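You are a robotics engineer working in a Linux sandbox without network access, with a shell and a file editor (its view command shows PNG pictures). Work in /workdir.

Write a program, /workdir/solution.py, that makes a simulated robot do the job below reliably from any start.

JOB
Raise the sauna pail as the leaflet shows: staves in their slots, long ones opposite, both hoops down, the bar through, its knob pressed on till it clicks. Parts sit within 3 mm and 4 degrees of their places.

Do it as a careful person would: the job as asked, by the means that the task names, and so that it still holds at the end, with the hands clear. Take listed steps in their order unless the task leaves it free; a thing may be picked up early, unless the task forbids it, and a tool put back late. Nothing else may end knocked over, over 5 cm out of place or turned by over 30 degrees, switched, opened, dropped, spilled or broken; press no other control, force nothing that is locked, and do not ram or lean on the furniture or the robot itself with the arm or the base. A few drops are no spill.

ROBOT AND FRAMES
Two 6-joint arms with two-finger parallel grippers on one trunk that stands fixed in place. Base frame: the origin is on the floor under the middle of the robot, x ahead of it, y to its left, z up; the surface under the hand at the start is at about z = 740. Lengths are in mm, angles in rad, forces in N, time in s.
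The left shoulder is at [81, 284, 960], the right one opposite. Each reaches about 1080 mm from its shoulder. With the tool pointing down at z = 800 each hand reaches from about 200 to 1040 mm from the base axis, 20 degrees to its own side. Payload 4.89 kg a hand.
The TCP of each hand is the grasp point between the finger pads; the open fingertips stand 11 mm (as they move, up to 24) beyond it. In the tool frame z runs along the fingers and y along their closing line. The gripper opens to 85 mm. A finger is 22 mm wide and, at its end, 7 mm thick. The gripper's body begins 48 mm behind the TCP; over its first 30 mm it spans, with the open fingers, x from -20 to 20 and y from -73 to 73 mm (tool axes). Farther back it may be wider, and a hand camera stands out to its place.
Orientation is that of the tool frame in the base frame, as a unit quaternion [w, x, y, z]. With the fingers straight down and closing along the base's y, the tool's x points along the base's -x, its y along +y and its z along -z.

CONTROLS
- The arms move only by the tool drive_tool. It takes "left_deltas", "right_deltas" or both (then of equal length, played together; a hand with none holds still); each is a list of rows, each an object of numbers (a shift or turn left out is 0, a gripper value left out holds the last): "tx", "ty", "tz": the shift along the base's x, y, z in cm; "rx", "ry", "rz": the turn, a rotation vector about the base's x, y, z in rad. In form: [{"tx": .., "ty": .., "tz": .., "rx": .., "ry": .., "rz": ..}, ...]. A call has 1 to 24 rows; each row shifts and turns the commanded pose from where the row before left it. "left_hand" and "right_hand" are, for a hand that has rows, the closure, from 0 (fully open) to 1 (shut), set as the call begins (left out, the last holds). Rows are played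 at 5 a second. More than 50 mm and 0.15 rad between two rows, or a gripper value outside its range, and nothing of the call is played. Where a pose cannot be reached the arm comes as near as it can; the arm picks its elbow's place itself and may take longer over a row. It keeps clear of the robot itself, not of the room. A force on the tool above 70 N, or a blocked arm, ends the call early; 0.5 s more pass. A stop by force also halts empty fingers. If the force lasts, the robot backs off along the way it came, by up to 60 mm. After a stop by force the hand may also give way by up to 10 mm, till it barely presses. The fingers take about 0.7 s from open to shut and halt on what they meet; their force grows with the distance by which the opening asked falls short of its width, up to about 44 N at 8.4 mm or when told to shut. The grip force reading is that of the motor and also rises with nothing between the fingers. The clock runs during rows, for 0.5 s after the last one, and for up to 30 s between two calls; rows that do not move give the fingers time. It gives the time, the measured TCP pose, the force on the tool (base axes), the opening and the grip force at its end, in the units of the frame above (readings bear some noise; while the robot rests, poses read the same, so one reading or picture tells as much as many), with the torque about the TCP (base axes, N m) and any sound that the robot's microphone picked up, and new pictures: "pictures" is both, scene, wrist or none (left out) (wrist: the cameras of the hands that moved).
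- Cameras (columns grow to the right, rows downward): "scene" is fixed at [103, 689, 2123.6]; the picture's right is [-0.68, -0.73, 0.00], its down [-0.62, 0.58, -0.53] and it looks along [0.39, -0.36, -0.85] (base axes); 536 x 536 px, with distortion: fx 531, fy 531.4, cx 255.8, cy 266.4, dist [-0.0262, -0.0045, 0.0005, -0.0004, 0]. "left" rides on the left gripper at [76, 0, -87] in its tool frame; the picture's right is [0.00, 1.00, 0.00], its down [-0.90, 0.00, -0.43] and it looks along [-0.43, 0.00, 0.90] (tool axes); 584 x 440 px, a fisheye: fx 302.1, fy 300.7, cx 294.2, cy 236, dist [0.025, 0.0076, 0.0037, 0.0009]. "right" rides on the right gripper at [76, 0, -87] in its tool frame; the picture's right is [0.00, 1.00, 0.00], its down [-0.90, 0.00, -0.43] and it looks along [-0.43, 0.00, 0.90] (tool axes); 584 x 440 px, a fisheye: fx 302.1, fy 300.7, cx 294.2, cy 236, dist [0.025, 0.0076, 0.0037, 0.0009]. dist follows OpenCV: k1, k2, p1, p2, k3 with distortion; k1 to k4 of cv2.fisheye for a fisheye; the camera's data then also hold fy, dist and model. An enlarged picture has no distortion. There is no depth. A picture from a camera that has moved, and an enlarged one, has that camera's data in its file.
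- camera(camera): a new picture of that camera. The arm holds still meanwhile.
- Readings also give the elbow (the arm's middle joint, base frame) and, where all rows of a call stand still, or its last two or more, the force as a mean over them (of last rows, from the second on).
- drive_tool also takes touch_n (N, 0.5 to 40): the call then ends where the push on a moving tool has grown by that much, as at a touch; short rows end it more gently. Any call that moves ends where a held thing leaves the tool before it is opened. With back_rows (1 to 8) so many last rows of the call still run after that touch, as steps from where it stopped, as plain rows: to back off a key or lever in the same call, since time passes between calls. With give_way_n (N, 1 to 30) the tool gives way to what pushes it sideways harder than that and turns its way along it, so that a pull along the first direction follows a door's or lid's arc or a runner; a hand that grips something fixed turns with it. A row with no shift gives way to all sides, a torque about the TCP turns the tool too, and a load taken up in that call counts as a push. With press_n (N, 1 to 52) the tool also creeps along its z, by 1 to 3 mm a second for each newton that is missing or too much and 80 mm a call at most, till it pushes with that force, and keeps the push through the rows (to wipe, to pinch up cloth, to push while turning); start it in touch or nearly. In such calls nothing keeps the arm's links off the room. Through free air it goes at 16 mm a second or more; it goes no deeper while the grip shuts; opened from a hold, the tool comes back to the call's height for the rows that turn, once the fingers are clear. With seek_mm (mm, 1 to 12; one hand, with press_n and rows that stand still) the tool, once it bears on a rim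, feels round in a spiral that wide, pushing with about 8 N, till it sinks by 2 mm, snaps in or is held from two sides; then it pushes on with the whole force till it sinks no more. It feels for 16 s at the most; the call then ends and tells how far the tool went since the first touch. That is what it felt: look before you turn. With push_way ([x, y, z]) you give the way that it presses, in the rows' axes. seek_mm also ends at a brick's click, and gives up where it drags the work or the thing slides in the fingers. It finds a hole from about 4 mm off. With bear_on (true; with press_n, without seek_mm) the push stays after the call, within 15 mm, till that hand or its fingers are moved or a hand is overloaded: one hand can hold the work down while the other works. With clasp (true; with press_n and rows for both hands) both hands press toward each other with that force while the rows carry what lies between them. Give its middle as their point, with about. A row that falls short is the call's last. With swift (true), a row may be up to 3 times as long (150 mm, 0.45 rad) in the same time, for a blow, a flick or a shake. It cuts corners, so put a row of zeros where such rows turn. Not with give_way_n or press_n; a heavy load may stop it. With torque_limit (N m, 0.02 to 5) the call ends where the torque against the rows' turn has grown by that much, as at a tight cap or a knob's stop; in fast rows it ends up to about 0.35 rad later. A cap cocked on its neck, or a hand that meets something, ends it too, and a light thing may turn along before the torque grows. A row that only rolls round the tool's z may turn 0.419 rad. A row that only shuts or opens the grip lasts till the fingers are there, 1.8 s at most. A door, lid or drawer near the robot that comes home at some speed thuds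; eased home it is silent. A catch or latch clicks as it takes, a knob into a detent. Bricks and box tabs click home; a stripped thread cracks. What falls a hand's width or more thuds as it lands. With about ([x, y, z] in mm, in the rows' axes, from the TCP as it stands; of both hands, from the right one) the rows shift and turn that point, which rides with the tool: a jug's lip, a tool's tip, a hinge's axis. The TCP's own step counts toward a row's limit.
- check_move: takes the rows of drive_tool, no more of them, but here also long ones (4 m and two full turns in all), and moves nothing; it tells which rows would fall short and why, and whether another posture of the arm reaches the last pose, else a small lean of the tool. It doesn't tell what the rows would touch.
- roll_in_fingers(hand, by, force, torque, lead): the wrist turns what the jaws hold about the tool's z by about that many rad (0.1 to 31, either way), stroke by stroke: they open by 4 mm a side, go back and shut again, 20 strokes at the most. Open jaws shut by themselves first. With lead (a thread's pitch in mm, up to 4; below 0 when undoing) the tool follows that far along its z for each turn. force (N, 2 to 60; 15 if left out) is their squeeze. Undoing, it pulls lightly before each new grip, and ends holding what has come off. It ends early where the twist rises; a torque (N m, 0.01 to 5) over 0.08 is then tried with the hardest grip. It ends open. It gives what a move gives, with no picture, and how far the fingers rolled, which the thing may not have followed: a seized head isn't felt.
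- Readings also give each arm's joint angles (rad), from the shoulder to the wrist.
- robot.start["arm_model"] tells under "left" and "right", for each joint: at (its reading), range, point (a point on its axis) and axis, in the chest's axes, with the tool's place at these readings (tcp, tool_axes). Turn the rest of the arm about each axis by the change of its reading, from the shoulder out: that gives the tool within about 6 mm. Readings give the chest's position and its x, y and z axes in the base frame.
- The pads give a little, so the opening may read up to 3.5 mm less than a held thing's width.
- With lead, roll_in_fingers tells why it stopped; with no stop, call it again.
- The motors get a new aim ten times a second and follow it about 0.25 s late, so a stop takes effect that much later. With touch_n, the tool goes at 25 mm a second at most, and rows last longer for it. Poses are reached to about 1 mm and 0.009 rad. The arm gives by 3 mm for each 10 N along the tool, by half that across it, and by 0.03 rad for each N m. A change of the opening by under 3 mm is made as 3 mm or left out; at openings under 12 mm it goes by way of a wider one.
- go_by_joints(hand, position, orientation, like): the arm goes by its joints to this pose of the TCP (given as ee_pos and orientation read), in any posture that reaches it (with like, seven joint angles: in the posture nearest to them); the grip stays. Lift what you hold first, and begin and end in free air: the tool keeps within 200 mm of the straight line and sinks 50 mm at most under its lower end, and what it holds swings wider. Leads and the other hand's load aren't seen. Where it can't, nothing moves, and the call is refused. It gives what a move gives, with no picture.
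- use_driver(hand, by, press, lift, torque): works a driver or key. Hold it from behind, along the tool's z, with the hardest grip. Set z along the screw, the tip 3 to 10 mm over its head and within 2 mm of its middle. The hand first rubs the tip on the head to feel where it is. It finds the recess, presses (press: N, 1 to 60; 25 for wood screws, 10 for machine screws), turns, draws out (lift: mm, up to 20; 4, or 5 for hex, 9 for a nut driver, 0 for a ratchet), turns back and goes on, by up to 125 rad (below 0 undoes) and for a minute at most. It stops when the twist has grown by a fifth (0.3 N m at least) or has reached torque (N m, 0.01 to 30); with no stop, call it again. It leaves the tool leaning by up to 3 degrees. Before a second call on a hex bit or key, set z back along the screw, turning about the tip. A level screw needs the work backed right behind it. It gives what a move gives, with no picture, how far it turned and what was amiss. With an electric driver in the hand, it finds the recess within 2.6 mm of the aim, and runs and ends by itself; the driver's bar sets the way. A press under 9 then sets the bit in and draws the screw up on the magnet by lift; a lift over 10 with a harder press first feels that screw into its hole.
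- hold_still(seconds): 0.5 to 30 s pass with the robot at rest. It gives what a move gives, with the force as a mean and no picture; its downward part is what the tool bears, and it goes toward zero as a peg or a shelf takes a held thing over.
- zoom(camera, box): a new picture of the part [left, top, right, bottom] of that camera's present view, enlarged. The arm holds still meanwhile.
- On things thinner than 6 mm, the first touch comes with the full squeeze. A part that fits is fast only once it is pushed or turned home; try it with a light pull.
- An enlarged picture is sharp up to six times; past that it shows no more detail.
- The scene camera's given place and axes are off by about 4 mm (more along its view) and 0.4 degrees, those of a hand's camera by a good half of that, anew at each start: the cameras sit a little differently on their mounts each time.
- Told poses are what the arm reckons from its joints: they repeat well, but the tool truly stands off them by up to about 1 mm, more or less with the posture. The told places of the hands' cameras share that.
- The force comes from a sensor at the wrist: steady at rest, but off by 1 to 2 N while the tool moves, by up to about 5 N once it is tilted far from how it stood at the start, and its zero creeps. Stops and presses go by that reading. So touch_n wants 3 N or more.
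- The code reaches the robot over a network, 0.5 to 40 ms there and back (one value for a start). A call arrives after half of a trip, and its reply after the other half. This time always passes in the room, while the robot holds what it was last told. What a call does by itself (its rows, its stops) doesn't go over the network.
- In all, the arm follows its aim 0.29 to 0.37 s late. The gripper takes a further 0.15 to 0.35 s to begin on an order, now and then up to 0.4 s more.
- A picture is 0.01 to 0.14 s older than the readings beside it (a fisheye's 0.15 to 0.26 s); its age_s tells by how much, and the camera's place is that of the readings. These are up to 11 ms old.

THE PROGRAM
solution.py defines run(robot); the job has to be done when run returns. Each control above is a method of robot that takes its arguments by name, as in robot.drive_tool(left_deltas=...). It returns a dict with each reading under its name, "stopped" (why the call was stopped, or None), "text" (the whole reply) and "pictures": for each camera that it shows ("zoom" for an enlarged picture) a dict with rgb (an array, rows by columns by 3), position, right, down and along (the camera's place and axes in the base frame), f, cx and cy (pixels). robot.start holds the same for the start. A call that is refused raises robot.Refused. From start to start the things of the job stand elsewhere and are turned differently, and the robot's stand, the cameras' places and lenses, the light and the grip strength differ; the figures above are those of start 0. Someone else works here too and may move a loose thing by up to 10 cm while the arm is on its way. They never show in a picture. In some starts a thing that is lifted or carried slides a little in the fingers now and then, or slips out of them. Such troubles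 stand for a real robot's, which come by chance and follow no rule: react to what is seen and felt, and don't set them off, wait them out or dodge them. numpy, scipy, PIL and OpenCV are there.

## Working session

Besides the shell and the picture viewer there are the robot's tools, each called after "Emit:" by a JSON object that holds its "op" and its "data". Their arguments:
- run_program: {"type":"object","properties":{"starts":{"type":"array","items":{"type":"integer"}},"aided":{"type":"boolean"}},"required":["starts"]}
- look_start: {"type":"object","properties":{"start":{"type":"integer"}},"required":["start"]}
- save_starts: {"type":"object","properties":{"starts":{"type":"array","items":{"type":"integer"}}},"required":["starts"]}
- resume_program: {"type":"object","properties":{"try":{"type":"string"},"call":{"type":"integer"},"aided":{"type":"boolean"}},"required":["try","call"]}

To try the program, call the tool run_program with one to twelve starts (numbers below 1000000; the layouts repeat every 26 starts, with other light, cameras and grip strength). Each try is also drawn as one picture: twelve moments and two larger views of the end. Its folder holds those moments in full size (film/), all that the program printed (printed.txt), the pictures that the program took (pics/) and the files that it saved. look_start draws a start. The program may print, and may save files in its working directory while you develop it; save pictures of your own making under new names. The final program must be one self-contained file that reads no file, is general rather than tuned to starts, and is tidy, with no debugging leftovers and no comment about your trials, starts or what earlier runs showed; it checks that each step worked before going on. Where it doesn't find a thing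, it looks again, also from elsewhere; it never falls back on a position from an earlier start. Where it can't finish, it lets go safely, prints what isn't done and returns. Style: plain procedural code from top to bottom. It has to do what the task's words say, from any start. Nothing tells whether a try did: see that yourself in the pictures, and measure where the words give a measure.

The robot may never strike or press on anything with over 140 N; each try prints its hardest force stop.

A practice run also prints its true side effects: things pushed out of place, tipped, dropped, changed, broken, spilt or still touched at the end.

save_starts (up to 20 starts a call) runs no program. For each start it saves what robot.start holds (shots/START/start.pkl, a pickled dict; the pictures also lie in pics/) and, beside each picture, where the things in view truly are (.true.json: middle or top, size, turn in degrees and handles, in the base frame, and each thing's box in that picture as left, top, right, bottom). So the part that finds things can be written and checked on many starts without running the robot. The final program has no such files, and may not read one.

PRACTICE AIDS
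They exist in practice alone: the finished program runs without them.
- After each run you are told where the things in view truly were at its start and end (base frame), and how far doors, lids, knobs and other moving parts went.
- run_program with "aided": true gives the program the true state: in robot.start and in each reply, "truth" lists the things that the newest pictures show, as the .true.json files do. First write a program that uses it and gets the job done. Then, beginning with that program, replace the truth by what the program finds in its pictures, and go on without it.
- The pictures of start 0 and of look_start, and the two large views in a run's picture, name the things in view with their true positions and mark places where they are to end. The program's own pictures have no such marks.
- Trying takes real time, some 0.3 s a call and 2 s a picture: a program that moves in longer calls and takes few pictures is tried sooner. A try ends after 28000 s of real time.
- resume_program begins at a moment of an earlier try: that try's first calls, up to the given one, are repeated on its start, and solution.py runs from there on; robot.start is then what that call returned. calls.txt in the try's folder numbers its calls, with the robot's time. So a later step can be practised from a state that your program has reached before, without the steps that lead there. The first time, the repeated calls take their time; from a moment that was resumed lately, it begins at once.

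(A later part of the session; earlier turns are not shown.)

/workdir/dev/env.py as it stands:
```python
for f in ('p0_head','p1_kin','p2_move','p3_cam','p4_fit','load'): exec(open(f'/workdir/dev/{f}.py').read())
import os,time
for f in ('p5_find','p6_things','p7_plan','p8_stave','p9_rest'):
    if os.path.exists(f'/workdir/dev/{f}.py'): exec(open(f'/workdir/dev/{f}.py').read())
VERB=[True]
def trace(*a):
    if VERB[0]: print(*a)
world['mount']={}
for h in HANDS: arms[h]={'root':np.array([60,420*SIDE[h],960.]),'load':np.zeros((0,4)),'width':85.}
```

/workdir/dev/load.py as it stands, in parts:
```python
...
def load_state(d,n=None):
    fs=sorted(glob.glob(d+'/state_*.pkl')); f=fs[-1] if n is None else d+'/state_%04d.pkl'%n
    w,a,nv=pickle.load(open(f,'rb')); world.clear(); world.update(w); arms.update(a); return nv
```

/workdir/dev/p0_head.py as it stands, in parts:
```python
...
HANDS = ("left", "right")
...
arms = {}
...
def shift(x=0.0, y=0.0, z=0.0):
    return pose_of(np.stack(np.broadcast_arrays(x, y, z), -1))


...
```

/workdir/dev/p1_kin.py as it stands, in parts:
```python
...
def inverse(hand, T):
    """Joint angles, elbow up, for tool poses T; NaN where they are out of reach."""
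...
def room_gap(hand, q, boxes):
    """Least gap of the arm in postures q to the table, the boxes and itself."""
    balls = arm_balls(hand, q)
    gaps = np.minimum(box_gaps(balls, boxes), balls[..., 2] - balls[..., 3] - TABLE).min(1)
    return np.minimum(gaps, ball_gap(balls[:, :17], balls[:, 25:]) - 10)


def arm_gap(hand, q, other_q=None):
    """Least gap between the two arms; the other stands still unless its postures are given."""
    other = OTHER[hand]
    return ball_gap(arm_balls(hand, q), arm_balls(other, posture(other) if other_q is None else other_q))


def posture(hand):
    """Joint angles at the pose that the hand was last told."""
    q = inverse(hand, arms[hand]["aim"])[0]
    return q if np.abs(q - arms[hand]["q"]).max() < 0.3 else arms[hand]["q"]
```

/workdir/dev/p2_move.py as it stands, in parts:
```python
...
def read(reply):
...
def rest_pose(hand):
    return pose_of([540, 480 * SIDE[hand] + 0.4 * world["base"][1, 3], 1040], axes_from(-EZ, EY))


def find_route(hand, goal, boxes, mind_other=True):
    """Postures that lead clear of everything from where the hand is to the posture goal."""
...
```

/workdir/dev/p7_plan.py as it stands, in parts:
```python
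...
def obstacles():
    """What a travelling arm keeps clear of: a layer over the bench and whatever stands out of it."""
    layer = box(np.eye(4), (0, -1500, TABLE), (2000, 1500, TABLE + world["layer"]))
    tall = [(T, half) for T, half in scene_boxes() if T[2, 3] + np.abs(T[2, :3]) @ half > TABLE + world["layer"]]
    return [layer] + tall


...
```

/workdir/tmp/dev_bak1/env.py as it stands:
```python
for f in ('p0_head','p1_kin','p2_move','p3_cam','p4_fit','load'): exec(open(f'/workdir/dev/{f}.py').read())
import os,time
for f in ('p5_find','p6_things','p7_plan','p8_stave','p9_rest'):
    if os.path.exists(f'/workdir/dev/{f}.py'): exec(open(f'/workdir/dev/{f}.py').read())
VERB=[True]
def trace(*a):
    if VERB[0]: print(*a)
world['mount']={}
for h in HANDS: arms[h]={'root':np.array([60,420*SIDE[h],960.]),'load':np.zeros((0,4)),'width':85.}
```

Emit:
{"op": "run_program", "data": {"starts": [19,23,2,9]}}

```text
start 19: the program ran to its end; ended at 1149 s after 792 calls; force stops 0; side effects: none; picture: runs/012_start19/film.png
truly, at the start (base frame, mm): long stave middle [932.0, -402.0, 747.0], turned 153.0 degrees; short stave middle [856.0, -104.0, 752.0], turned 180.0 degrees; short stave middle [893.0, -492.0, 760.0], turned 167.0 degrees; short stave middle [874.0, -217.0, 747.0], turned -170.0 degrees; short stave middle [639.0, -530.0, 747.0], turned -69.0 degrees; short stave middle [869.0, -449.0, 747.0], turned -175.0 degrees; short stave middle [806.0, -595.0, 747.0], turned -112.0 degrees; short stave middle [735.0, -237.0, 747.0], turned -72.0 degrees; long stave middle [669.0, 338.0, 747.0], turned -57.0 degrees; short stave middle [615.0, 54.0, 747.0], turned -108.0 degrees; short stave middle [920.0, 390.0, 754.0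], turned 20.0 degrees; short stave middle [622.0, 140.0, 764.0], turned -73.0 degrees; short stave middle [804.0, 6.0, 759.0], turned 51.0 degrees; short stave middle [847.0, 371.0, 747.0], turned 122.0 degrees; short stave middle [673.0, 427.0, 747.0], turned -118.0 degrees; short stave middle [702.0, 81.0, 747.0], turned 171.0 degrees
truly, at the end (base frame, mm): long stave middle [711.0, -184.0, 845.0], turned -90.0 degrees; short stave middle [742.0, -23.0, 810.0], turned 68.0 degrees; short stave middle [679.0, -178.0, 810.0], turned -111.0 degrees; short stave middle [770.0, -40.0, 810.0], turned 45.0 degrees; short stave middle [651.0, -41.0, 810.0], turned 136.0 degrees; short stave middle [626.0, -101.0, 810.0], turned -180.0 degrees; short stave middle [633.0, -68.0, 810.0], turned 158.0 degrees; short stave middle [794.0, -100.0, 810.0], turned -1.0 degrees; long stave middle [710.0, -16.0, 845.0], turned 90.0 degrees; short stave middle [788.0, -68.0, 810.0], turned 23.0 degrees; short stave middle [633.0, -133.0, 810.0], turned -157.0 degrees; short stave middle [743.0, -178.0, 810.0], turned -67.0 degrees; short stave middle [651.0, -160.0, 810.0], turned -134.0 degrees; short stave middle [678.0, -23.0, 810.0], turned 112.0 degrees; short stave middle [788.0, -132.0, 810.0], turned -23.0 degrees; short stave middle [770.0, -160.0, 810.0], turned -44.0 degrees
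done 792

start 23: the program ran to its end; ended at 1176 s after 829 calls; force stops 0; side effects: none; picture: runs/012_start23/film.png
truly, at the start (base frame, mm): long stave middle [934.0, -349.0, 753.0], turned 114.0 degrees; short stave middle [980.0, -481.0, 748.0], turned -42.0 degrees; short stave middle [621.0, -492.0, 747.0], turned -103.0 degrees; short stave middle [612.0, -219.0, 747.0], turned 95.0 degrees; short stave middle [789.0, -603.0, 747.0], turned -56.0 degrees; short stave middle [908.0, -465.0, 762.0], turned 0.0 degrees; short stave middle [642.0, -636.0, 747.0], turned -151.0 degrees; short stave middle [761.0, -237.0, 751.0], turned 82.0 degrees; long stave middle [945.0, 380.0, 751.0], turned -69.0 degrees; short stave middle [894.0, -98.0, 747.0], turned -180.0 degrees; short stave middle [1080.0, 258.0, 758.0], turned 79.0 degrees; short stave middle [827.0, 408.0, 747.0], turned 17.0 degrees; short stave middle [1048.0, 294.0, 747.0], turned 71.0 degrees; short stave middle [625.0, 352.0, 747.0], turned 21.0 degrees; short stave middle [850.0, 13.0, 747.0], turned -112.0 degrees; short stave middle [938.0, 153.0, 747.0], turned -23.0 degrees
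truly, at the end (base frame, mm): long stave middle [760.0, -184.0, 845.0], turned -90.0 degrees; short stave middle [727.0, -178.0, 810.0], turned -112.0 degrees; short stave middle [728.0, -23.0, 810.0], turned 112.0 degrees; short stave middle [792.0, -23.0, 810.0], turned 67.0 degrees; short stave middle [844.0, -101.0, 810.0], turned 0.0 degrees; short stave middle [682.0, -68.0, 810.0], turned 158.0 degrees; short stave middle [701.0, -41.0, 810.0], turned 135.0 degrees; short stave middle [838.0, -68.0, 810.0], turned 22.0 degrees; long stave middle [760.0, -16.0, 845.0], turned 90.0 degrees; short stave middle [819.0, -41.0, 810.0], turned 45.0 degrees; short stave middle [682.0, -132.0, 810.0], turned -158.0 degrees; short stave middle [837.0, -133.0, 810.0], turned -23.0 degrees; short stave middle [676.0, -100.0, 810.0], turned 180.0 degrees; short stave middle [819.0, -160.0, 810.0], turned -45.0 degrees; short stave middle [791.0, -178.0, 810.0], turned -68.0 degrees; short stave middle [700.0, -160.0, 810.0], turned -135.0 degrees
done 829

start 2: the program ran to its end; ended at 1135 s after 816 calls; force stops 0; side effects: none; picture: runs/012_start2/film.png
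truly, at the start (base frame, mm): long stave middle [610.0, -458.0, 751.0], turned 161.0 degrees; short stave middle [664.0, -464.0, 747.0], turned -77.0 degrees; short stave middle [816.0, -430.0, 769.0], turned 92.0 degrees; short stave middle [524.0, -426.0, 748.0], turned 155.0 degrees; short stave middle [882.0, -491.0, 747.0], turned -72.0 degrees; short stave middle [912.0, -329.0, 747.0], turned -84.0 degrees; short stave middle [547.0, -531.0, 747.0], turned -104.0 degrees; short stave middle [894.0, -140.0, 747.0], turned 163.0 degrees; long stave middle [900.0, 247.0, 747.0], turned 34.0 degrees; short stave middle [759.0, 466.0, 747.0], turned -10.0 degrees; short stave middle [903.0, 47.0, 747.0], turned -81.0 degrees; short stave middle [812.0, 92.0, 747.0], turned -89.0 degrees; short stave middle [649.0, 416.0, 747.0], turned 83.0 degrees; short stave middle [755.0, 273.0, 808.0], turned 180.0 degrees; short stave middle [960.0, 386.0, 747.0], turned -67.0 degrees; short stave middle [830.0, 18.0, 758.0], turned -154.0 degrees
truly, at the end (base frame, mm): long stave middle [710.0, -133.0, 845.0], turned -90.0 degrees; short stave middle [678.0, 28.0, 810.0], turned 111.0 degrees; short stave middle [651.0, -109.0, 810.0], turned -136.0 degrees; short stave middle [651.0, 10.0, 810.0], turned 135.0 degrees; short stave middle [678.0, -127.0, 810.0], turned -112.0 degrees; short stave middle [633.0, -81.0, 810.0], turned -158.0 degrees; short stave middle [788.0, -17.0, 810.0], turned 23.0 degrees; short stave middle [743.0, 28.0, 810.0], turned 67.0 degrees; long stave middle [711.0, 35.0, 845.0], turned 89.0 degrees; short stave middle [794.0, -49.0, 810.0], turned 1.0 degrees; short stave middle [742.0, -127.0, 810.0], turned -68.0 degrees; short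 stave middle [769.0, -109.0, 810.0], turned -45.0 degrees; short stave middle [788.0, -82.0, 810.0], turned -22.0 degrees; short stave middle [626.0, -49.0, 810.0], turned 180.0 degrees; short stave middle [633.0, -17.0, 810.0], turned 157.0 degrees; short stave middle [770.0, 10.0, 810.0], turned 45.0 degrees
done 816

start 9: the program ran to its end; ended at 1461 s after 1068 calls; force stops 0; side effects: none; picture: runs/012_start9/film.png
truly, at the start (base frame, mm): long stave middle [691.0, -365.0, 754.0], turned -96.0 degrees; short stave middle [725.0, -513.0, 747.0], turned -96.0 degrees; short stave middle [771.0, -126.0, 754.0], turned 91.0 degrees; short stave middle [927.0, -89.0, 747.0], turned -45.0 degrees; short stave middle [944.0, -157.0, 747.0], turned -100.0 degrees; short stave middle [697.0, -420.0, 747.0], turned -124.0 degrees; short stave middle [891.0, -489.0, 747.0], turned 165.0 degrees; short stave middle [1010.0, -316.0, 747.0], turned 56.0 degrees; long stave middle [680.0, 249.0, 762.0], turned 27.0 degrees; short stave middle [849.0, 132.0, 747.0], turned -86.0 degrees; short stave middle [894.0, 52.0, 747.0], turned -158.0 degrees; short stave middle [671.0, 413.0, 747.0], turned 66.0 degrees; short stave middle [1006.0, 280.0, 747.0], turned 115.0 degrees; short stave middle [870.0, 143.0, 761.0], turned 94.0 degrees; short stave middle [947.0, 482.0, 747.0], turned 9.0 degrees; short stave middle [955.0, 368.0, 747.0], turned -58.0 degrees
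truly, at the end (base frame, mm): long stave middle [760.0, -85.0, 845.0], turned -90.0 degrees; short stave middle [837.0, 31.0, 810.0], turned 23.0 degrees; short stave middle [792.0, 76.0, 810.0], turned 67.0 degrees; short stave middle [728.0, 77.0, 810.0], turned 112.0 degrees; short stave middle [844.0, -1.0, 810.0], turned -1.0 degrees; short stave middle [819.0, 58.0, 810.0], turned 45.0 degrees; short stave middle [701.0, 59.0, 810.0], turned 135.0 degrees; short stave middle [682.0, -33.0, 810.0], turned -157.0 degrees; long stave middle [760.0, 83.0, 845.0], turned 90.0 degrees; short stave middle [676.0, -1.0, 810.0], turned -179.0 degrees; short stave middle [791.0, -79.0, 810.0], turned -68.0 degrees; short stave middle [837.0, -33.0, 810.0], turned -22.0 degrees; short stave middle [700.0, -60.0, 810.0], turned -135.0 degrees; short stave middle [819.0, -61.0, 810.0], turned -45.0 degrees; short stave middle [682.0, 31.0, 810.0], turned 156.0 degrees; short stave middle [727.0, -79.0, 810.0], turned -113.0 degrees
done 1068
```

```bash
cd /workdir; cat > dev/st.py <<'E'
import sys,re,glob,numpy as np
for d in sorted(glob.glob('/workdir/runs/'+sys.argv[1]+'_start*'),key=lambda d:int(d.split('start')[-1])):
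    L=open(d+'/log.txt').read().split('\n')
    c=lambda w:sum(w in l for l in L)
    gr=[float(re.search(r'(?:short|long) ([\d.]+)',l).group(1)) for l in L if re.search(r'\] held .*(short|long)',l)]
    print(d.split('/')[-1],L[-2][:18],'picks',c('] pick '),'parks',c('] park '),'meets',c('] meet '),'seats',c(' seat '),'looks',c('] look '),'surveys',c('] survey'),'notready',c('not ready'),'other',c('other grasp'),'heldgrade min/med',min(gr,default=0),np.median(gr))
    for i,l in enumerate(L):
        if 'TROUBLE' in l or 'travel failed' in l or 'TEXT' in l and len(sys.argv)>2: print('    ',i+1,l[:200])
E
python3 dev/st.py 012; grep -h " seat " runs/012_start*/log.txt | grep -v "(0, 0)" | cut -c18-200; grep -h TEXT runs/012*/log.txt | cut -c18-140 | sed 's/[0-9.]\+/N/g' | sort | uniq -c | sort -rn | head
```

```text
012_start2 [1130.8|1368|  97] picks 17 parks 1 meets 24 seats 30 looks 17 surveys 1 notready 2 other 3 heldgrade min/med 0.5 0.8
     141 [ 423.2| 519|  64] TROUBLE the tenon didn't find its slot
     173 [ 488.5| 597|  66] travel failed left True [813.22  62.45 903.09] [ 0.4   1.15  0.4   1.35  1.99 -1.12]
     174 [ 490.0| 598|  66] travel failed left True [806.54 185.96 950.24] [ 0.12  0.62  1.33  2.21  1.53 -0.25]
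     175 [ 491.5| 600|  67] travel failed left True [874.29 299.82 903.56] [-0.12  1.09  0.49  1.27  1.22  0.97]
     176 [ 491.5| 600|  67] TROUBLE no place to look from
     267 [ 762.1| 892|  79] TROUBLE the tenon didn't find its slot
012_start9 [1456.4|1741| 127] picks 19 parks 1 meets 18 seats 69 looks 23 surveys 2 notready 0 other 1 heldgrade min/med 0.58 0.76
     104 [ 304.0| 383|  56] TROUBLE the tenon didn't find its slot
     125 [ 340.5| 421|  57] TROUBLE the tenon didn't find its slot
     175 [ 447.0| 534|  60] TROUBLE the tenon didn't find its slot
     198 [ 481.6| 571|  60] TROUBLE the tenon didn't find its slot
     225 [ 582.8| 670|  67] travel failed left True [ 717.99 -146.44  991.29] [0.37 0.9  0.8  1.67 0.85 0.34]
     226 [ 582.8| 670|  67] TROUBLE the arms found no way
     281 [ 736.9| 833|  72] TROUBLE the tenon didn't find its slot
     304 [ 771.5| 873|  73] TROUBLE the tenon didn't find its slot
     324 [ 801.9| 912|  73] TROUBLE the tenon didn't find its slot
     346 [ 833.9| 954|  73] TROUBLE the tenon didn't find its slot
     368 [ 865.6| 996|  73] TROUBLE the tenon didn't find its slot
     391 [ 899.2|1040|  74] TROUBLE the tenon didn't find its slot
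     504 [1347.7|1632| 116] TROUBLE the stave didn't stay in the fingers
     512 [1390.4|1670| 121] TROUBLE the stave didn't stay in the fingers
012_start19 [1144.4|1372|  98] picks 20 parks 3 meets 17 seats 27 looks 21 surveys 1 notready 0 other 1 heldgrade min/med 0.7 0.8
     118 [ 363.9| 442|  58] TROUBLE the tenon didn't find its slot
     127 [ 392.8| 471|  60] travel failed right True [ 832.36 -107.57  911.37] [ 0.34  1.04  0.61  1.54  2.   -2.  ]
     156 [ 450.4| 534|  61] TROUBLE the tenon didn't find its slot
     336 [1084.5|1283|  94] TROUBLE the fingers met something above the stave
012_start23 [1171.8|1405|  93] picks 18 parks 2 meets 20 seats 32 looks 18 surveys 1 notready 1 other 1 heldgrade min/med 0.66 0.77
     110 [ 388.5| 456|  60] travel failed right True [ 891.23 -196.29  923.84] [0.01 1.1  0.44 1.38 1.22 2.32]
     202 [ 657.0| 743|  71] TROUBLE the tenon didn't find its slot
     228 [ 693.9| 796|  72] TROUBLE the tenon didn't find its slot
     283 [ 834.2| 955|  78] TROUBLE the tenon didn't find its slot
]    seat 3 (0, 2) lag [-0.52  0.36  0.  ] at [ 0.55  2.78 13.69] force [-0.68 -0.71  1.2 ] 10.5
]    seat 3 (0, -2) lag [1.   0.07 0.  ] at [-0.29 -2.17 13.69] force [-0.24  0.33  1.1 ] 10.5
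]    seat 3 (-1.8, 0) lag [-0.85  0.08  0.  ] at [-2.2   0.53 13.37] force [-0.38  0.39  1.4 ] 10.5
]    seat 3 (1.8, 0) lag [-0.95 -1.18  0.  ] at [ 0.69 -0.03 10.59] force [-0.28 -0.11  1.1 ] 10.5
]    seat 2 (0, 2) lag [0. 0. 0.] at [-0.63  0.81  9.4 ] force [-0.28 -0.14 -2.4 ] 10.5
]    seat 2 (0, -2) lag [ 0.49 -1.38  0.  ] at [-0.48 -2.2  13.72] force [0.07 0.35 1.4 ] 10.5
]    seat 2 (-1.8, 0) lag [0. 0. 0.] at [-1.74 -0.32 13.7 ] force [ 0.21 -0.07  0.9 ] 10.5
]    seat 2 (1.8, 0) lag [0. 0. 0.] at [ 2.55 -0.15 13.42] force [-0.14 -0.42  1.2 ] 10.5
]    seat 11 (0, 2) lag [ 1.17 -1.35  0.  ] at [ 0.52  2.62 -0.81] force [ 0.05 -1.71  5.  ] 10.5
]    seat 3 (0, 2) lag [-1.27 -0.92  0.  ] at [-0.36  2.27 13.8 ] force [ 1.28 -0.98  0.3 ] 10.4
]    seat 3 (0, -2) lag [ 1.03 -0.01  0.  ] at [-0.48 -2.44 13.86] force [ 1.28 -0.22  0.7 ] 10.4
]    seat 3 (-1.8, 0) lag [0. 0. 0.] at [-2.07  0.39 13.68] force [ 0.45 -0.03  0.8 ] 10.4
]    seat 3 (1.8, 0) lag [-0.1  -0.72  0.  ] at [ 0.96  0.46 11.08] force [0.78 0.22 1.3 ] 10.4
]    seat 3 (0, 2) lag [-0.7   0.17  0.  ] at [0.08 1.67 9.18] force [ 0.52 -1.51 -3.5 ] 10.4
]    seat 3 (0, -2) lag [ 1.88 -0.69  0.  ] at [ 0.75 -2.9   8.59] force [ 1.51 -0.24  1.  ] 10.4
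]    seat 3 (-1.8, 0) lag [-1.49 -0.26  0.  ] at [-1.47  1.16 -1.3 ] force [ 2.9 -0.2 -1.7] 10.4
]    seat 0 (0, 2) lag [0. 0. 0.] at [-0.29  2.02 -1.16] force [-0.  -1.1  3.5] 10.4
]    seat 5 (0, 2) lag [0. 0. 0.] at [-0.    1.53 15.05] force [-0.03 -0.85  0.3 ] 10.4
]    seat 5 (0, -2) lag [1.52 0.22 0.  ] at [-1.02 -2.88 14.85] force [1.03 0.66 0.7 ] 10.4
]    seat 5 (-1.8, 0) lag [0. 0. 0.] at [-2.34 -0.4  15.15] force [ 0.89 -0.47  0.6 ] 10.4
]    seat 5 (1.8, 0) lag [ 0.69 -0.3   0.  ] at [ 1.76 -0.04 14.35] force [ 0.23 -0.75  0.3 ] 10.4
]    seat 4 (0, 2) lag [-1.02  0.04  0.  ] at [-0.33  1.61  1.28] force [-0.2  0.1  0.8] 10.4
]    seat 0 (0, 2) lag [0.39 0.58 0.  ] at [ 0.05  2.05 11.85] force [ 0.1 -3.4  1.1] 10.4
]    seat 0 (0, -2) lag [ 0.63 -2.03  0.  ] at [ 1.02 -1.86 11.65] force [ 0.1 -1.2  0.2] 10.4
]    seat 0 (-1.8, 0) lag [0.88 1.86 0.  ] at [-1.3  -0.52 14.41] force [ 0.2 -2.7  1.6] 10.4
]    seat 0 (1.8, 0) lag [ 0.71 -1.03  0.  ] at [ 1.16 -0.22 11.78] force [-0.5 -1.8  0.5] 10.4
]    seat 0 (0, 2) lag [-0.09  0.52  0.  ] at [-0.56  1.49  5.49] force [-0.4 -1.7 -1.1] 10.4
]    seat 0 (0, -2) lag [-0.73 -0.9   0.  ] at [-0.39 -1.62 14.12] force [-0.2 -1.4 -0.6] 10.4
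]    seat 0 (-1.8, 0) lag [-0.38  1.47  0.  ] at [-2.69 -0.32 14.62] force [ 0.  -2.7 -0.1] 10.4
]    seat 0 (1.8, 0) lag [-0.87 -1.    0.  ] at [ 1.87  0.16 14.56] force [ 0.2 -2.1  0.4] 10.4
]    seat 6 (0, 2) lag [0.23 1.08 0.  ] at [-0.26  1.95 14.05] force [0.21 0.78 1.4 ] 10.4
]    seat 6 (0, -2) lag [0. 0. 0.] at [ 0.55 -1.14 11.3 ] force [-0.21  1.63  1.3 ] 10.4
]    seat 6 (-1.8, 0) lag [-0.71  0.22  0.  ] at [-1.58 -0.3  14.07] force [0.21 0.78 1.7 ] 10.4
]    seat 6 (1.8, 0) lag [0. 0. 0.] at [ 0.78 -0.6  11.05] force [-0.07  0.78  1.1 ] 10.4
]    seat 13 (0, 2) lag [1.65 0.23 0.  ] at [ 0.37  1.7  10.8 ] force [0.08 0.18 1.  ] 10.2
]    seat 13 (0, -2) lag [-1.56 -1.04  0.  ] at [ 0.24 -1.72 13.25] force [-0.31  1.32  0.4 ] 10.2
]    seat 13 (-1.8, 0) lag [ 1.66 -0.19  0.  ] at [-1.89  0.37 13.55] force [-0.68  0.18 -0.2 ] 10.2
]    seat 13 (1.8, 0) lag [-0.56  0.25  0.  ] at [ 1.53  0.25 10.78] force [-0.92 -0.38  0.8 ] 10.2
]    seat 13 (0, 2) lag [ 0.69 -0.07  0.  ] at [ 0.25  2.62 13.91] force [-0.04 -0.09  0.5 ] 10.2
]    seat 13 (0, -2) lag [0. 0. 0.] at [ 0.27 -1.24 11.11] force [-0.27  0.65  0.4 ] 10.2
]    seat 13 (-1.8, 0) lag [ 0.68 -0.39  0.  ] at [-1.55  0.   14.01] force [-0.33  0.24  1.3 ] 10.2
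]    seat 13 (1.8, 0) lag [0. 0. 0.] at [ 1.09 -0.17 11.  ] force [-0.65  0.27  0.2 ] 10.2
]    seat 13 (0, 2) lag [0. 0. 0.] at [ 0.15  2.32 14.03] force [-0.26 -0.11  0.4 ] 10.2
]    seat 13 (0, -2) lag [ 0.54 -0.02  0.  ] at [-0.35 -1.24  9.81] force [-0.92  0.93 -2.3 ] 10.2
]    seat 13 (-1.8, 0) lag [0. 0. 0.] at [-0.74 -0.81 -0.66] force [-0.08 -0.19  4.3 ] 10.2
]    seat 14 (0, 2) lag [-0.01  0.99  0.  ] at [ 0.16  0.88 11.08] force [0.   0.28 0.3 ] 10.2
]    seat 14 (0, -2) lag [-0.23 -2.03  0.  ] at [ 0.02 -1.16 11.02] force [-0.49  1.63  0.5 ] 10.2
]    seat 14 (-1.8, 0) lag [1.27 1.85 0.  ] at [-1.75 -0.06 13.77] force [ 0.21  0.92 -0.2 ] 10.2
]    seat 14 (1.8, 0) lag [-0.59 -0.53  0.  ] at [ 2.22 -0.03 13.74] force [-0.78  0.07 -0.4 ] 10.2
]    seat 14 (0, 2) lag [0.9  0.69 0.  ] at [ 0.28  2.01 13.97] force [ 0.14 -0.28  1.  ] 10.2
]    seat 14 (0, -2) lag [ 0.5  -0.63  0.  ] at [ 0.39 -1.33 11.13] force [-0.07  0.21  0.6 ] 10.2
]    seat 14 (-1.8, 0) lag [0.77 1.05 0.  ] at [-2.05 -0.05 13.66] force [-0.14  0.14  0.  ] 10.2
]    seat 14 (1.8, 0) lag [-0.73 -0.18  0.  ] at [ 0.64 -0.13 10.74] force [-0.7   1.28 -0.3 ] 10.2
]    seat 15 (0, 2) lag [0. 0. 0.] at [ 0.58  2.65 13.88] force [ 0.26 -0.11  0.3 ] 10.2
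]    seat 15 (0, -2) lag [-0.2  -0.65  0.  ] at [ 0.11 -1.26 11.15] force [0.27 0.65 0.4 ] 10.2
]    seat 15 (-1.8, 0) lag [0.68 1.17 0.  ] at [-1.87  0.1  13.77] force [ 0.47 -0.35 -0.4 ] 10.2
]    seat 15 (1.8, 0) lag [0. 0. 0.] at [ 2.53  0.17 13.67] force [0.22 0.52 0.2 ] 10.2
]    seat 15 (0, 2) lag [ 0.3  -1.29  0.  ] at [ 0.78  1.67 14.19] force [ 0.33 -1.06 -0.1 ] 10.2
]    seat 15 (0, -2) lag [0. 0. 0.] at [ 0.12 -1.44 10.77] force [ 0.24  0.21 -0.1 ] 10.2
]    seat 15 (-1.8, 0) lag [1.02 0.5  0.  ] at [-2.06 -0.49 13.88] force [0.96 0.29 0.3 ] 10.2
]    seat 15 (1.8, 0) lag [0. 0. 0.] at [ 2.55  0.05 13.89] force [-0.09 -0.58  0.5 ] 10.2
]    seat 15 (0, 2) lag [0. 0. 0.] at [-0.16  1.86 10.47] force [-0.32  0.52  0.4 ] 10.2
]    seat 15 (0, -2) lag [-0.86 -1.35  0.  ] at [ 0.21 -1.71 13.89] force [0.82 1.42 0.2 ] 10.2
]    seat 15 (-1.8, 0) lag [0.86 1.56 0.  ] at [-0.78  0.87 10.38] force [ 0.44  0.51 -0.2 ] 10.2
]    seat 15 (1.8, 0) lag [0. 0. 0.] at [ 1.63 -0.34 13.97] force [ 0.21 -0.24 -0.3 ] 10.2
]    seat 15 (0, 2) lag [0. 0. 0.] at [-0.22  2.15 14.25] force [0.29 0.34 0.4 ] 10.2
]    seat 15 (0, -2) lag [0. 0. 0.] at [-0.24 -0.85 11.15] force [-0.14  0.59  0.3 ] 10.2
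]    seat 15 (-1.8, 0) lag [0.25 1.01 0.  ] at [-0.58  0.19 10.85] force [ 0.59  0.14 -0.3 ] 10.2
]    seat 15 (1.8, 0) lag [1.21 0.35 0.  ] at [ 2.35  0.3  14.05] force [ 0.43 -0.26 -0.5 ] 10.2
]    seat 15 (0, 2) lag [0. 0. 0.] at [-0.34  1.98 14.07] force [ 0.97 -0.25  0.  ] 10.2
]    seat 15 (0, -2) lag [-0.22 -0.76  0.  ] at [-0.36 -1.79 11.28] force [ 0.76 -0.01 -0.7 ] 10.2
]    seat 15 (-1.8, 0) lag [-0.52  0.26  0.  ] at [-1.71  0.24 13.87] force [0.16 0.39 0.5 ] 10.2
]    seat 15 (1.8, 0) lag [0. 0. 0.] at [ 1.57  0.4  13.97] force [ 0.66 -0.81  0.5 ] 10.2
]    seat 15 (0, 2) lag [0.38 1.01 0.  ] at [-0.5   2.05 14.21] force [ 0.8 -0.1  0.1] 10.2
]    seat 15 (0, -2) lag [-0.5  -1.25  0.  ] at [-0.04 -1.41 11.23] force [ 1.02 -0.12  0.1 ] 10.2
]    seat 15 (-1.8, 0) lag [0.61 1.43 0.  ] at [-1.95  0.85 14.19] force [0.42 0.28 0.1 ] 10.2
]    seat 15 (1.8, 0) lag [0. 0. 0.] at [ 2.13 -0.43 14.01] force [ 0.06 -0.41  0.3 ] 10.2
      1 ]    TEXT ['left hand out of reach, approached as far as the arm can: row N (row N: the arm would meet the other arm; short
      1 ]    TEXT ['left hand out of reach, approached as far as the arm can: row N (row N: joint N at its end (N is at the shoulde
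      1 ]    TEXT ['heard: thud', 'stopped in row N (left hand): the held thing left the tool; the commanded pose is now the measur
```

```bash
cd /workdir; grep -h -A0 "trim\| seat " runs/012_start19/log.txt | cut -c18-170 | head -40; python3 - <<'E'
import re,glob,numpy as np
A=[]
for f in glob.glob('/workdir/runs/012*/log.txt'):
    for l in open(f):
        if ' seat ' in l:
            a=[np.array(x.split(),float) for x in re.findall(r'\[([-\d. ]+)\]',l[18:])]
            A.append(np.concatenate(a))
A=np.array(A); k=A[:,5]<4
np.set_printoptions(precision=2,suppress=True)
print(len(A),k.sum(),A[k].mean(0),A[k].std(0),np.abs(A[k]).max(0))
E
```

```text
]       trim [-0.42  0.5   0.  ] [ 1.86  2.33 -4.47 -4.31  1.31  2.77] [ 0.5 -0.1  0. ]
]       trim [-0.52  0.4   0.  ] [ 2.52  2.14 -4.16 -4.2   1.31  3.43] [ 0.5 -0.2 -0.1]
]       trim [ 0.01 -0.3   0.  ] [ 2.12  1.67 -5.35 -5.88  1.31  4.02] [ 0.3  0.  -0.3]

]    seat 4 (0, 0) lag [-0.75  0.72  0.  ] at [ 0.1  -0.31 -0.47] force [-0.3 -0.2  0.6] 10.5

]       trim [0.08 2.64 0.  ] [  2.1    7.12 -17.47 -18.85   7.31  -2.35] [0.3 0.2 0.1]
]       trim [0.08 0.34 0.  ] [  2.02   7.04 -19.85 -20.93   6.86  -2.42] [0.4 0.3 0. ]

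]    seat 12 (0, 0) lag [0.06 2.11 0.  ] at [0.55 0.23 0.5 ] force [-0.3  0.5  1.4] 10.1

]       trim [-0.18 -0.96 -0.  ] [ 0.39 -6.34 12.51 11.01 -1.62  1.39] [ 0.2  0.2 -0.2]
]       trim [-0.28  0.54 -0.  ] [-0.7  -7.29 15.5  13.05 -1.76  0.28] [ 0.2  0.2 -0.3]
]       trim [ 0.32 -0.06  0.  ] [-1.06 -4.82  9.43  9.45 -1.7  -0.08] [ 0.6  0.1 -0.2]

]    seat 3 (0, 0) lag [-0.37 -0.33  0.  ] at [ 0.5  -0.48 10.7 ] force [-0.4 -0.6  1.3] 10.5
]       trim [-0.65  0.45 -0.  ] [-1.54 -1.34  0.9  -2.61 -3.63  2.45] [ 0.9 -0.7 -0.1]
]       trim [-0.02 -0.3  -0.  ] [-1.69 -1.57  2.14 -0.59 -3.61  4.31] [ 1.1 -1.1  0. ]

]    seat 3 (0, 2) lag [-0.52  0.36  0.  ] at [ 0.55  2.78 13.69] force [-0.68 -0.71  1.2 ] 10.5
]       trim [ 1.22  0.74 -0.  ] [ 0.33 -1.22  3.88  5.5   3.39 -2.67] [-0.5 -0.3 -0.3]
]       trim [ 0.02 -0.66  0.  ] [ 0.22 -1.39  2.38  3.84  3.56  0.23] [-0.8 -0.5  0.1]
]       trim [-0.18  0.34  0.  ] [ 0.78 -1.29  3.28  4.83  3.47 -1.22] [-0.7 -0.3  0.1]

]    seat 3 (0, -2) lag [1.   0.07 0.  ] at [-0.29 -2.17 13.69] force [-0.24  0.33  1.1 ] 10.5
]       trim [-1.06  0.09  0.  ] [ -1.47   6.85 -14.77 -15.09  -1.95   4.5 ] [-0.1 -0.3  0. ]
]       trim [0.54 0.19 0.  ] [ -1.14   8.16 -17.61 -17.63  -2.     4.82] [-0.4 -0.4 -0.5]

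]    seat 3 (-1.8, 0) lag [-0.85  0.08  0.  ] at [-2.2   0.53 13.37] force [-0.38  0.39  1.4 ] 10.5
]       trim [-0.64 -0.79  0.  ] [-0.74 -2.51  2.76  1.1  -4.29 -4.73] [-0.7 -0.7 -0.4]
]       trim [-0.54 -0.69  0.  ] [-0.81 -2.84  3.38  1.39 -4.44 -3.8 ] [-0.7 -0.7 -0.1]
]       trim [ 0.26  0.11 -0.  ] [-0.   -1.07  3.84  1.6  -4.56 -5.01] [-0.3 -0.6 -0.1]

]    seat 3 (1.8, 0) lag [-0.95 -1.18  0.  ] at [ 0.69 -0.03 10.59] force [-0.28 -0.11  1.1 ] 10.5

]       trim [0.47 1.55 0.  ] [ 0.64  0.54 -1.02 -0.64  4.97  3.08] [ 0.2  0.5 -0.2]
]       trim [-0.03 -0.25  0.  ] [ 1.1   0.3  -3.65 -2.51  5.2   2.56] [ 0.   0.2 -0.1]

]    seat 3 (0, 0) lag [0.38 1.24 0.  ] at [-0.22  0.07 -0.26] force [-0.17  0.69  1.4 ] 10.5

158 64 [ 0.66  0.09  0.   -0.07  0.06 -0.39  0.05 -0.19  3.16] [1.13 1.04 0.   0.43 0.63 0.78 0.91 0.85 2.28] [3.81 2.99 0.   1.47 2.62 3.99 2.9  3.04 7.2 ]
```

```bash
cd /workdir; grep -n -B3 -A2 "TEXT" runs/012_start*/log.txt | grep -v trim | cut -c10-420; sed -n '498,522p' runs/012_start9/log.txt | cut -c1-250; sed -n '330,340p' runs/012_start19/log.txt | cut -c1-250; sed -n '170,173p' runs/012_start2/log.txt | cut -c1-200;  sed -n '219,226p' runs/012_start9/log.txt | cut -c1-200; ls runs/012_start2/state* | tr '\n' ' ' | sed 's/runs.012_start2.state_//g'
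```

```text
start19/log.txt-116-[ 359.7| 438|  58]    touched left left 14.6 [ 0.  -0.3  1.1]
start19/log.txt-117-[ 359.7| 438|  58]    seat 3 (1.8, 0) lag [-0.95 -1.18  0.  ] at [ 0.69 -0.03 10.59] force [-0.28 -0.11  1.1 ] 10.5
start19/log.txt-118-[ 363.9| 442|  58] TROUBLE the tenon didn't find its slot
start19/log.txt:119:[ 366.2| 444|  58]    TEXT ['left hand out of reach, approached as far as the arm can: row 3 (row 3: joint 3 at its end (1 is at the shoulder); short by 6.0 mm and 0.0 rad)'] {}
start19/log.txt-120-[ 372.7| 452|  58] held left left views 73 short 0.78 [-0.76  0.48  1.04] [ 0.46 -0.02 -2.17] w 10.5
start19/log.txt-121-[ 372.7| 452|  58]    own [-0.05 -0.11  0.04]

start19/log.txt-345-[1122.8|1332|  97]    taken 10.5 [-1.   1.2  0. ] [0.5 1.8 0.4]
start19/log.txt-346-[1134.4|1351|  98] held left left views 187 short 0.82 [ 0.11 -0.28 -0.14] [ 0.    0.42 -0.08] w 10.5
start19/log.txt-347-[1134.4|1351|  98]    own [ 0.07 -0.08 -0.11]
start19/log.txt:348:[1138.9|1357|  98]    TEXT ['left hand out of reach, approached as far as the arm can: row 5 (row 5: the arm would meet the other arm; short by 3.0 mm and 0.0 rad)'] {'touch_n': 6.0}

start9/log.txt-508-[1377.2|1661| 121] pick left short [849.11 138.8  747.95] 7.6 (np.float64(8.0), array([  0.,  -6., -17.]), np.float64(5.5)) 77.0
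start9/log.txt-509-[1382.3|1664| 121]    check view 220 0.82 [ 0.18 -0.89 -0.32]
start9/log.txt-510-[1387.6|1668| 121]    shut 36.8 [ 1.  -3.6  4. ]
start9/log.txt:511:[1390.4|1670| 121]    TEXT ['heard: thud', 'stopped in row 3 (left hand): the held thing left the tool; the commanded pose is now the measured one'] {}
start9/log.txt-512-[1390.4|1670| 121] TROUBLE the stave didn't stay in the fingers
start9/log.txt-513-[1402.1|1681| 123] look left [884.7 132.8] views 221 left 1 [('s', 854.0, 137.0, 748.0, 0.85)]
[1279.7|1542|  90] === slot 8 short calls 941
[1305.2|1602| 114] survey 1 [('s', 849.0, 133.0, 748.0, 0.67)]
[1337.1|1624| 116] look left [848.69 133.31] views 207 left 1 [('s', 849.0, 133.0, 749.0, 0.85)]
[1337.1|1624| 116] pick left short [848.96 132.97 748.59] 8.0 (np.float64(8.0), array([  0.,   0., -34.]), np.float64(5.5)) 77.0
[1342.3|1628| 116]    check view 210 0.85 [-0.09 -0.28 -0.56]
[1347.7|1632| 116]    shut 40.6 [ 1.4 -4.7  2.2]
[1347.7|1632| 116] TROUBLE the stave didn't stay in the fingers
[1360.7|1644| 118] look left [885.6 135. ] views 211 left 1 [('s', 849.0, 139.0, 749.0, 0.71)]
[1369.0|1652| 120] look left [848.96 132.97] views 214 left 1 [('s', 849.0, 139.0, 748.0, 0.74)]
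[1377.2|1660| 121] look left [849.21 139.46] views 217 left 1 [('s', 849.0, 139.0, 748.0, 0.74)]
[1377.2|1661| 121] pick left short [849.11 138.8  747.95] 7.6 (np.float64(8.0), array([  0.,  -6., -17.]), np.float64(5.5)) 77.0
[1382.3|1664| 121]    check view 220 0.82 [ 0.18 -0.89 -0.32]
[1387.6|1668| 121]    shut 36.8 [ 1.  -3.6  4. ]
[1390.4|1670| 121]    TEXT ['heard: thud', 'stopped in row 3 (left hand): the held thing left the tool; the commanded pose is now the measured one'] {}
[1390.4|1670| 121] TROUBLE the stave didn't stay in the fingers
[1402.1|1681| 123] look left [884.7 132.8] views 221 left 1 [('s', 854.0, 137.0, 748.0, 0.85)]
[1410.2|1690| 125] look left [849.11 138.8 ] views 224 left 1 [('s', 855.0, 137.0, 748.0, 0.8)]
[1420.2|1700| 126] look left [854.51 136.91] views 227 left 1 [('s', 854.0, 136.0, 748.0, 0.85)]
[1420.2|1700| 126] pick left short [854.33 136.17 748.24] 3.5 (np.float64(8.0), array([0., 0., 0.]), np.float64(5.5)) 55.0
[1425.2|1704| 126]    check view 230 0.86 [ 0.15  0.1  -0.37]
[1430.3|1708| 126]    shut 33.9 [ 0.2 -1.   1. ]
[1432.9|1711| 126] meet left [769.82 229.87 914.18] [-0.5  -0.41 -0.76] [ 0.54  0.54 -0.65] grasp [ -1.5   0.  104. ] [ 0.  0. -1.] 11.0
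[1437.7|1717| 127] held left right views 231 short 0.82 [ 1.88  0.4  -0.07] [ 0.44  0.11 -0.15] w 33.9
[1437.7|1717| 127]    own [-0.01 -0.11  0.07]
[1442.8|1721| 127]    taken 10.2 [ 1.1 -2.8 -3.1] [ 2.3  3.2 -1.5]
[1066.4|1261|  92]    seat 9 (0, 0) lag [0.31 0.94 0.  ] at [-0.38  0.27 -0.85] force [-1.08  0.01  1.4 ] 10.5
[1070.9|1268|  92] === slot 8 short calls 735
[1077.5|1276|  93] look right [ 869.07 -449.  ] views 174 left 1 [('s', 869.0, -449.0, 747.0, 0.77)]
[1077.5|1276|  94] pick right short [ 869.   -448.83  747.08] 7.0 (np.float64(78.0), array([ 0., 12.,  0.]), np.float64(5.5)) 46.0
[1081.6|1281|  94]    check view 177 0.71 [-0.76  0.46 -0.3 ]
[1084.5|1283|  94]    touched right left 13.5 [1.  0.1 1.7]
[1084.5|1283|  94] TROUBLE the fingers met something above the stave
[1093.8|1296|  95] look right [ 869.   -448.83] views 178 left 1 [('s', 869.0, -449.0, 747.0, 0.88)]
[1101.9|1307|  97] look right [ 869.05 -449.16] views 181 left 1 [('s', 869.0, -449.0, 747.0, 0.82)]
[1101.9|1307|  97] pick right short [ 868.96 -448.92  747.21] 5.2 (np.float64(78.0), array([0., 6., 0.]), np.float64(5.5)) 46.0
[1105.8|1311|  97]    check view 184 0.85 [-0.41  0.16 -0.13]
[ 480.9| 590|  65]    touched left left 2.8 [ 1.3  2.6 -1.7]
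[ 480.9| 590|  65]    seat 3 (-1.8, 0) lag [-1.49 -0.26  0.  ] at [-1.47  1.16 -1.3 ] force [ 2.9 -0.2 -1.7] 10.4
[ 484.9| 594|  65] === slot 2 short calls 350
[ 488.5| 597|  66] travel failed left True [813.22  62.45 903.09] [ 0.4   1.15  0.4   1.35  1.99 -1.12]
[ 556.0| 646|  64] === slot 2 short calls 399
[ 563.1| 654|  65] look right [ 725.47 -513.22] views 91 left 10 [('s', 696.0, -420.0, 747.0, 0.83), ('s', 725.0, -513.0, 747.0, 0.83)]
[ 563.1| 654|  66] pick right short [ 696.29 -420.39  746.8 ] 0.3 (np.float64(48.0), array([0., 0., 0.]), np.float64(5.5)) 55.0
[ 568.2| 658|  66]    check view 94 0.84 [ 0.62 -0.54  0.47]
[ 573.4| 661|  66]    shut 33.9 [-0.1  0.1  0.6]
[ 575.9| 663|  66] meet right [ 689.82 -230.13  914.18] [-0.07  0.79 -0.61] [-0.25 -0.61 -0.75] grasp [ -1.5   0.  104. ] [ 0.  0. -1.] 11.0
[ 582.8| 670|  67] travel failed left True [ 717.99 -146.44  991.29] [0.37 0.9  0.8  1.67 0.85 0.34]
[ 582.8| 670|  67] TROUBLE the arms found no way
0062.pkl 0116.pkl 0151.pkl 0187.pkl 0223.pkl 0350.pkl 0393.pkl 0429.pkl 0465.pkl 0504.pkl 0571.pkl 0614.pkl 0650.pkl 0694.pkl 0729.pkl 0770.pkl 0816.pkl 
```

```bash
cd /workdir/dev; cat > /tmp/t.py <<'E'
exec(open('/workdir/dev/env.py').read())
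d='/workdir/runs/012_start2'
load_state(d,350)
for h in HANDS: print(h,arms[h]['pose'][:3,3],arms[h]['pose'][:3,2],posture(h),room_gap(h,posture(h),obstacles()))
print('apart',arm_gap('left',posture('left')))
goal=np.array([0.4,1.15,0.4,1.35,1.99,-1.12])
print(room_gap('left',goal,obstacles()),arm_gap('left',goal))
print(find_route('left',goal,obstacles(),False))
r=inverse('right',rest_pose('right'))[0]
print(find_route('right',r,obstacles()),find_route('right',r,obstacles(),False))
r=inverse('left',rest_pose('left'))[0]
print(find_route('left',r,obstacles()),find_route('left',r,obstacles(),False))
T=arms['left']['aim']
for z in (0,10,20,30,60): q=inverse('left',shift(z=z)@T); print(z,q,room_gap('left',q,obstacles()))
E
python3 /tmp/t.py
```

```text
left [741.6  22.  936.1] [-0.13  0.06 -0.99] [ 0.36  0.87  0.82  1.54  1.59 -0.06] [5.21]
right [615.7 -60.  995.5] [ 0.53  0.72 -0.44] [ 0.12  0.42  2.15  3.52  0.85 -2.32] [30.]
apart [60.82]
[30.] [85.14]
None
[array([ 0.12,  0.42,  2.15,  3.52,  0.85, -2.32]), array([-0.44, -0.02,  1.86,  1.84,  1.57, -0.44])] [array([ 0.12,  0.42,  2.15,  3.52,  0.85, -2.32]), array([-0.44, -0.02,  1.86,  1.84,  1.57, -0.44])]
None None
0 [[ 0.36  0.87  0.82  1.54  1.59 -0.06]] [5.21]
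10 [[ 0.36  0.87  0.8   1.52  1.59 -0.06]] [5.21]
20 [[ 0.36  0.86  0.78  1.49  1.59 -0.06]] [5.22]
30 [[ 0.36  0.86  0.75  1.47  1.59 -0.06]] [8.05]
60 [[ 0.36  0.86  0.68  1.39  1.59 -0.06]] [30.]
```

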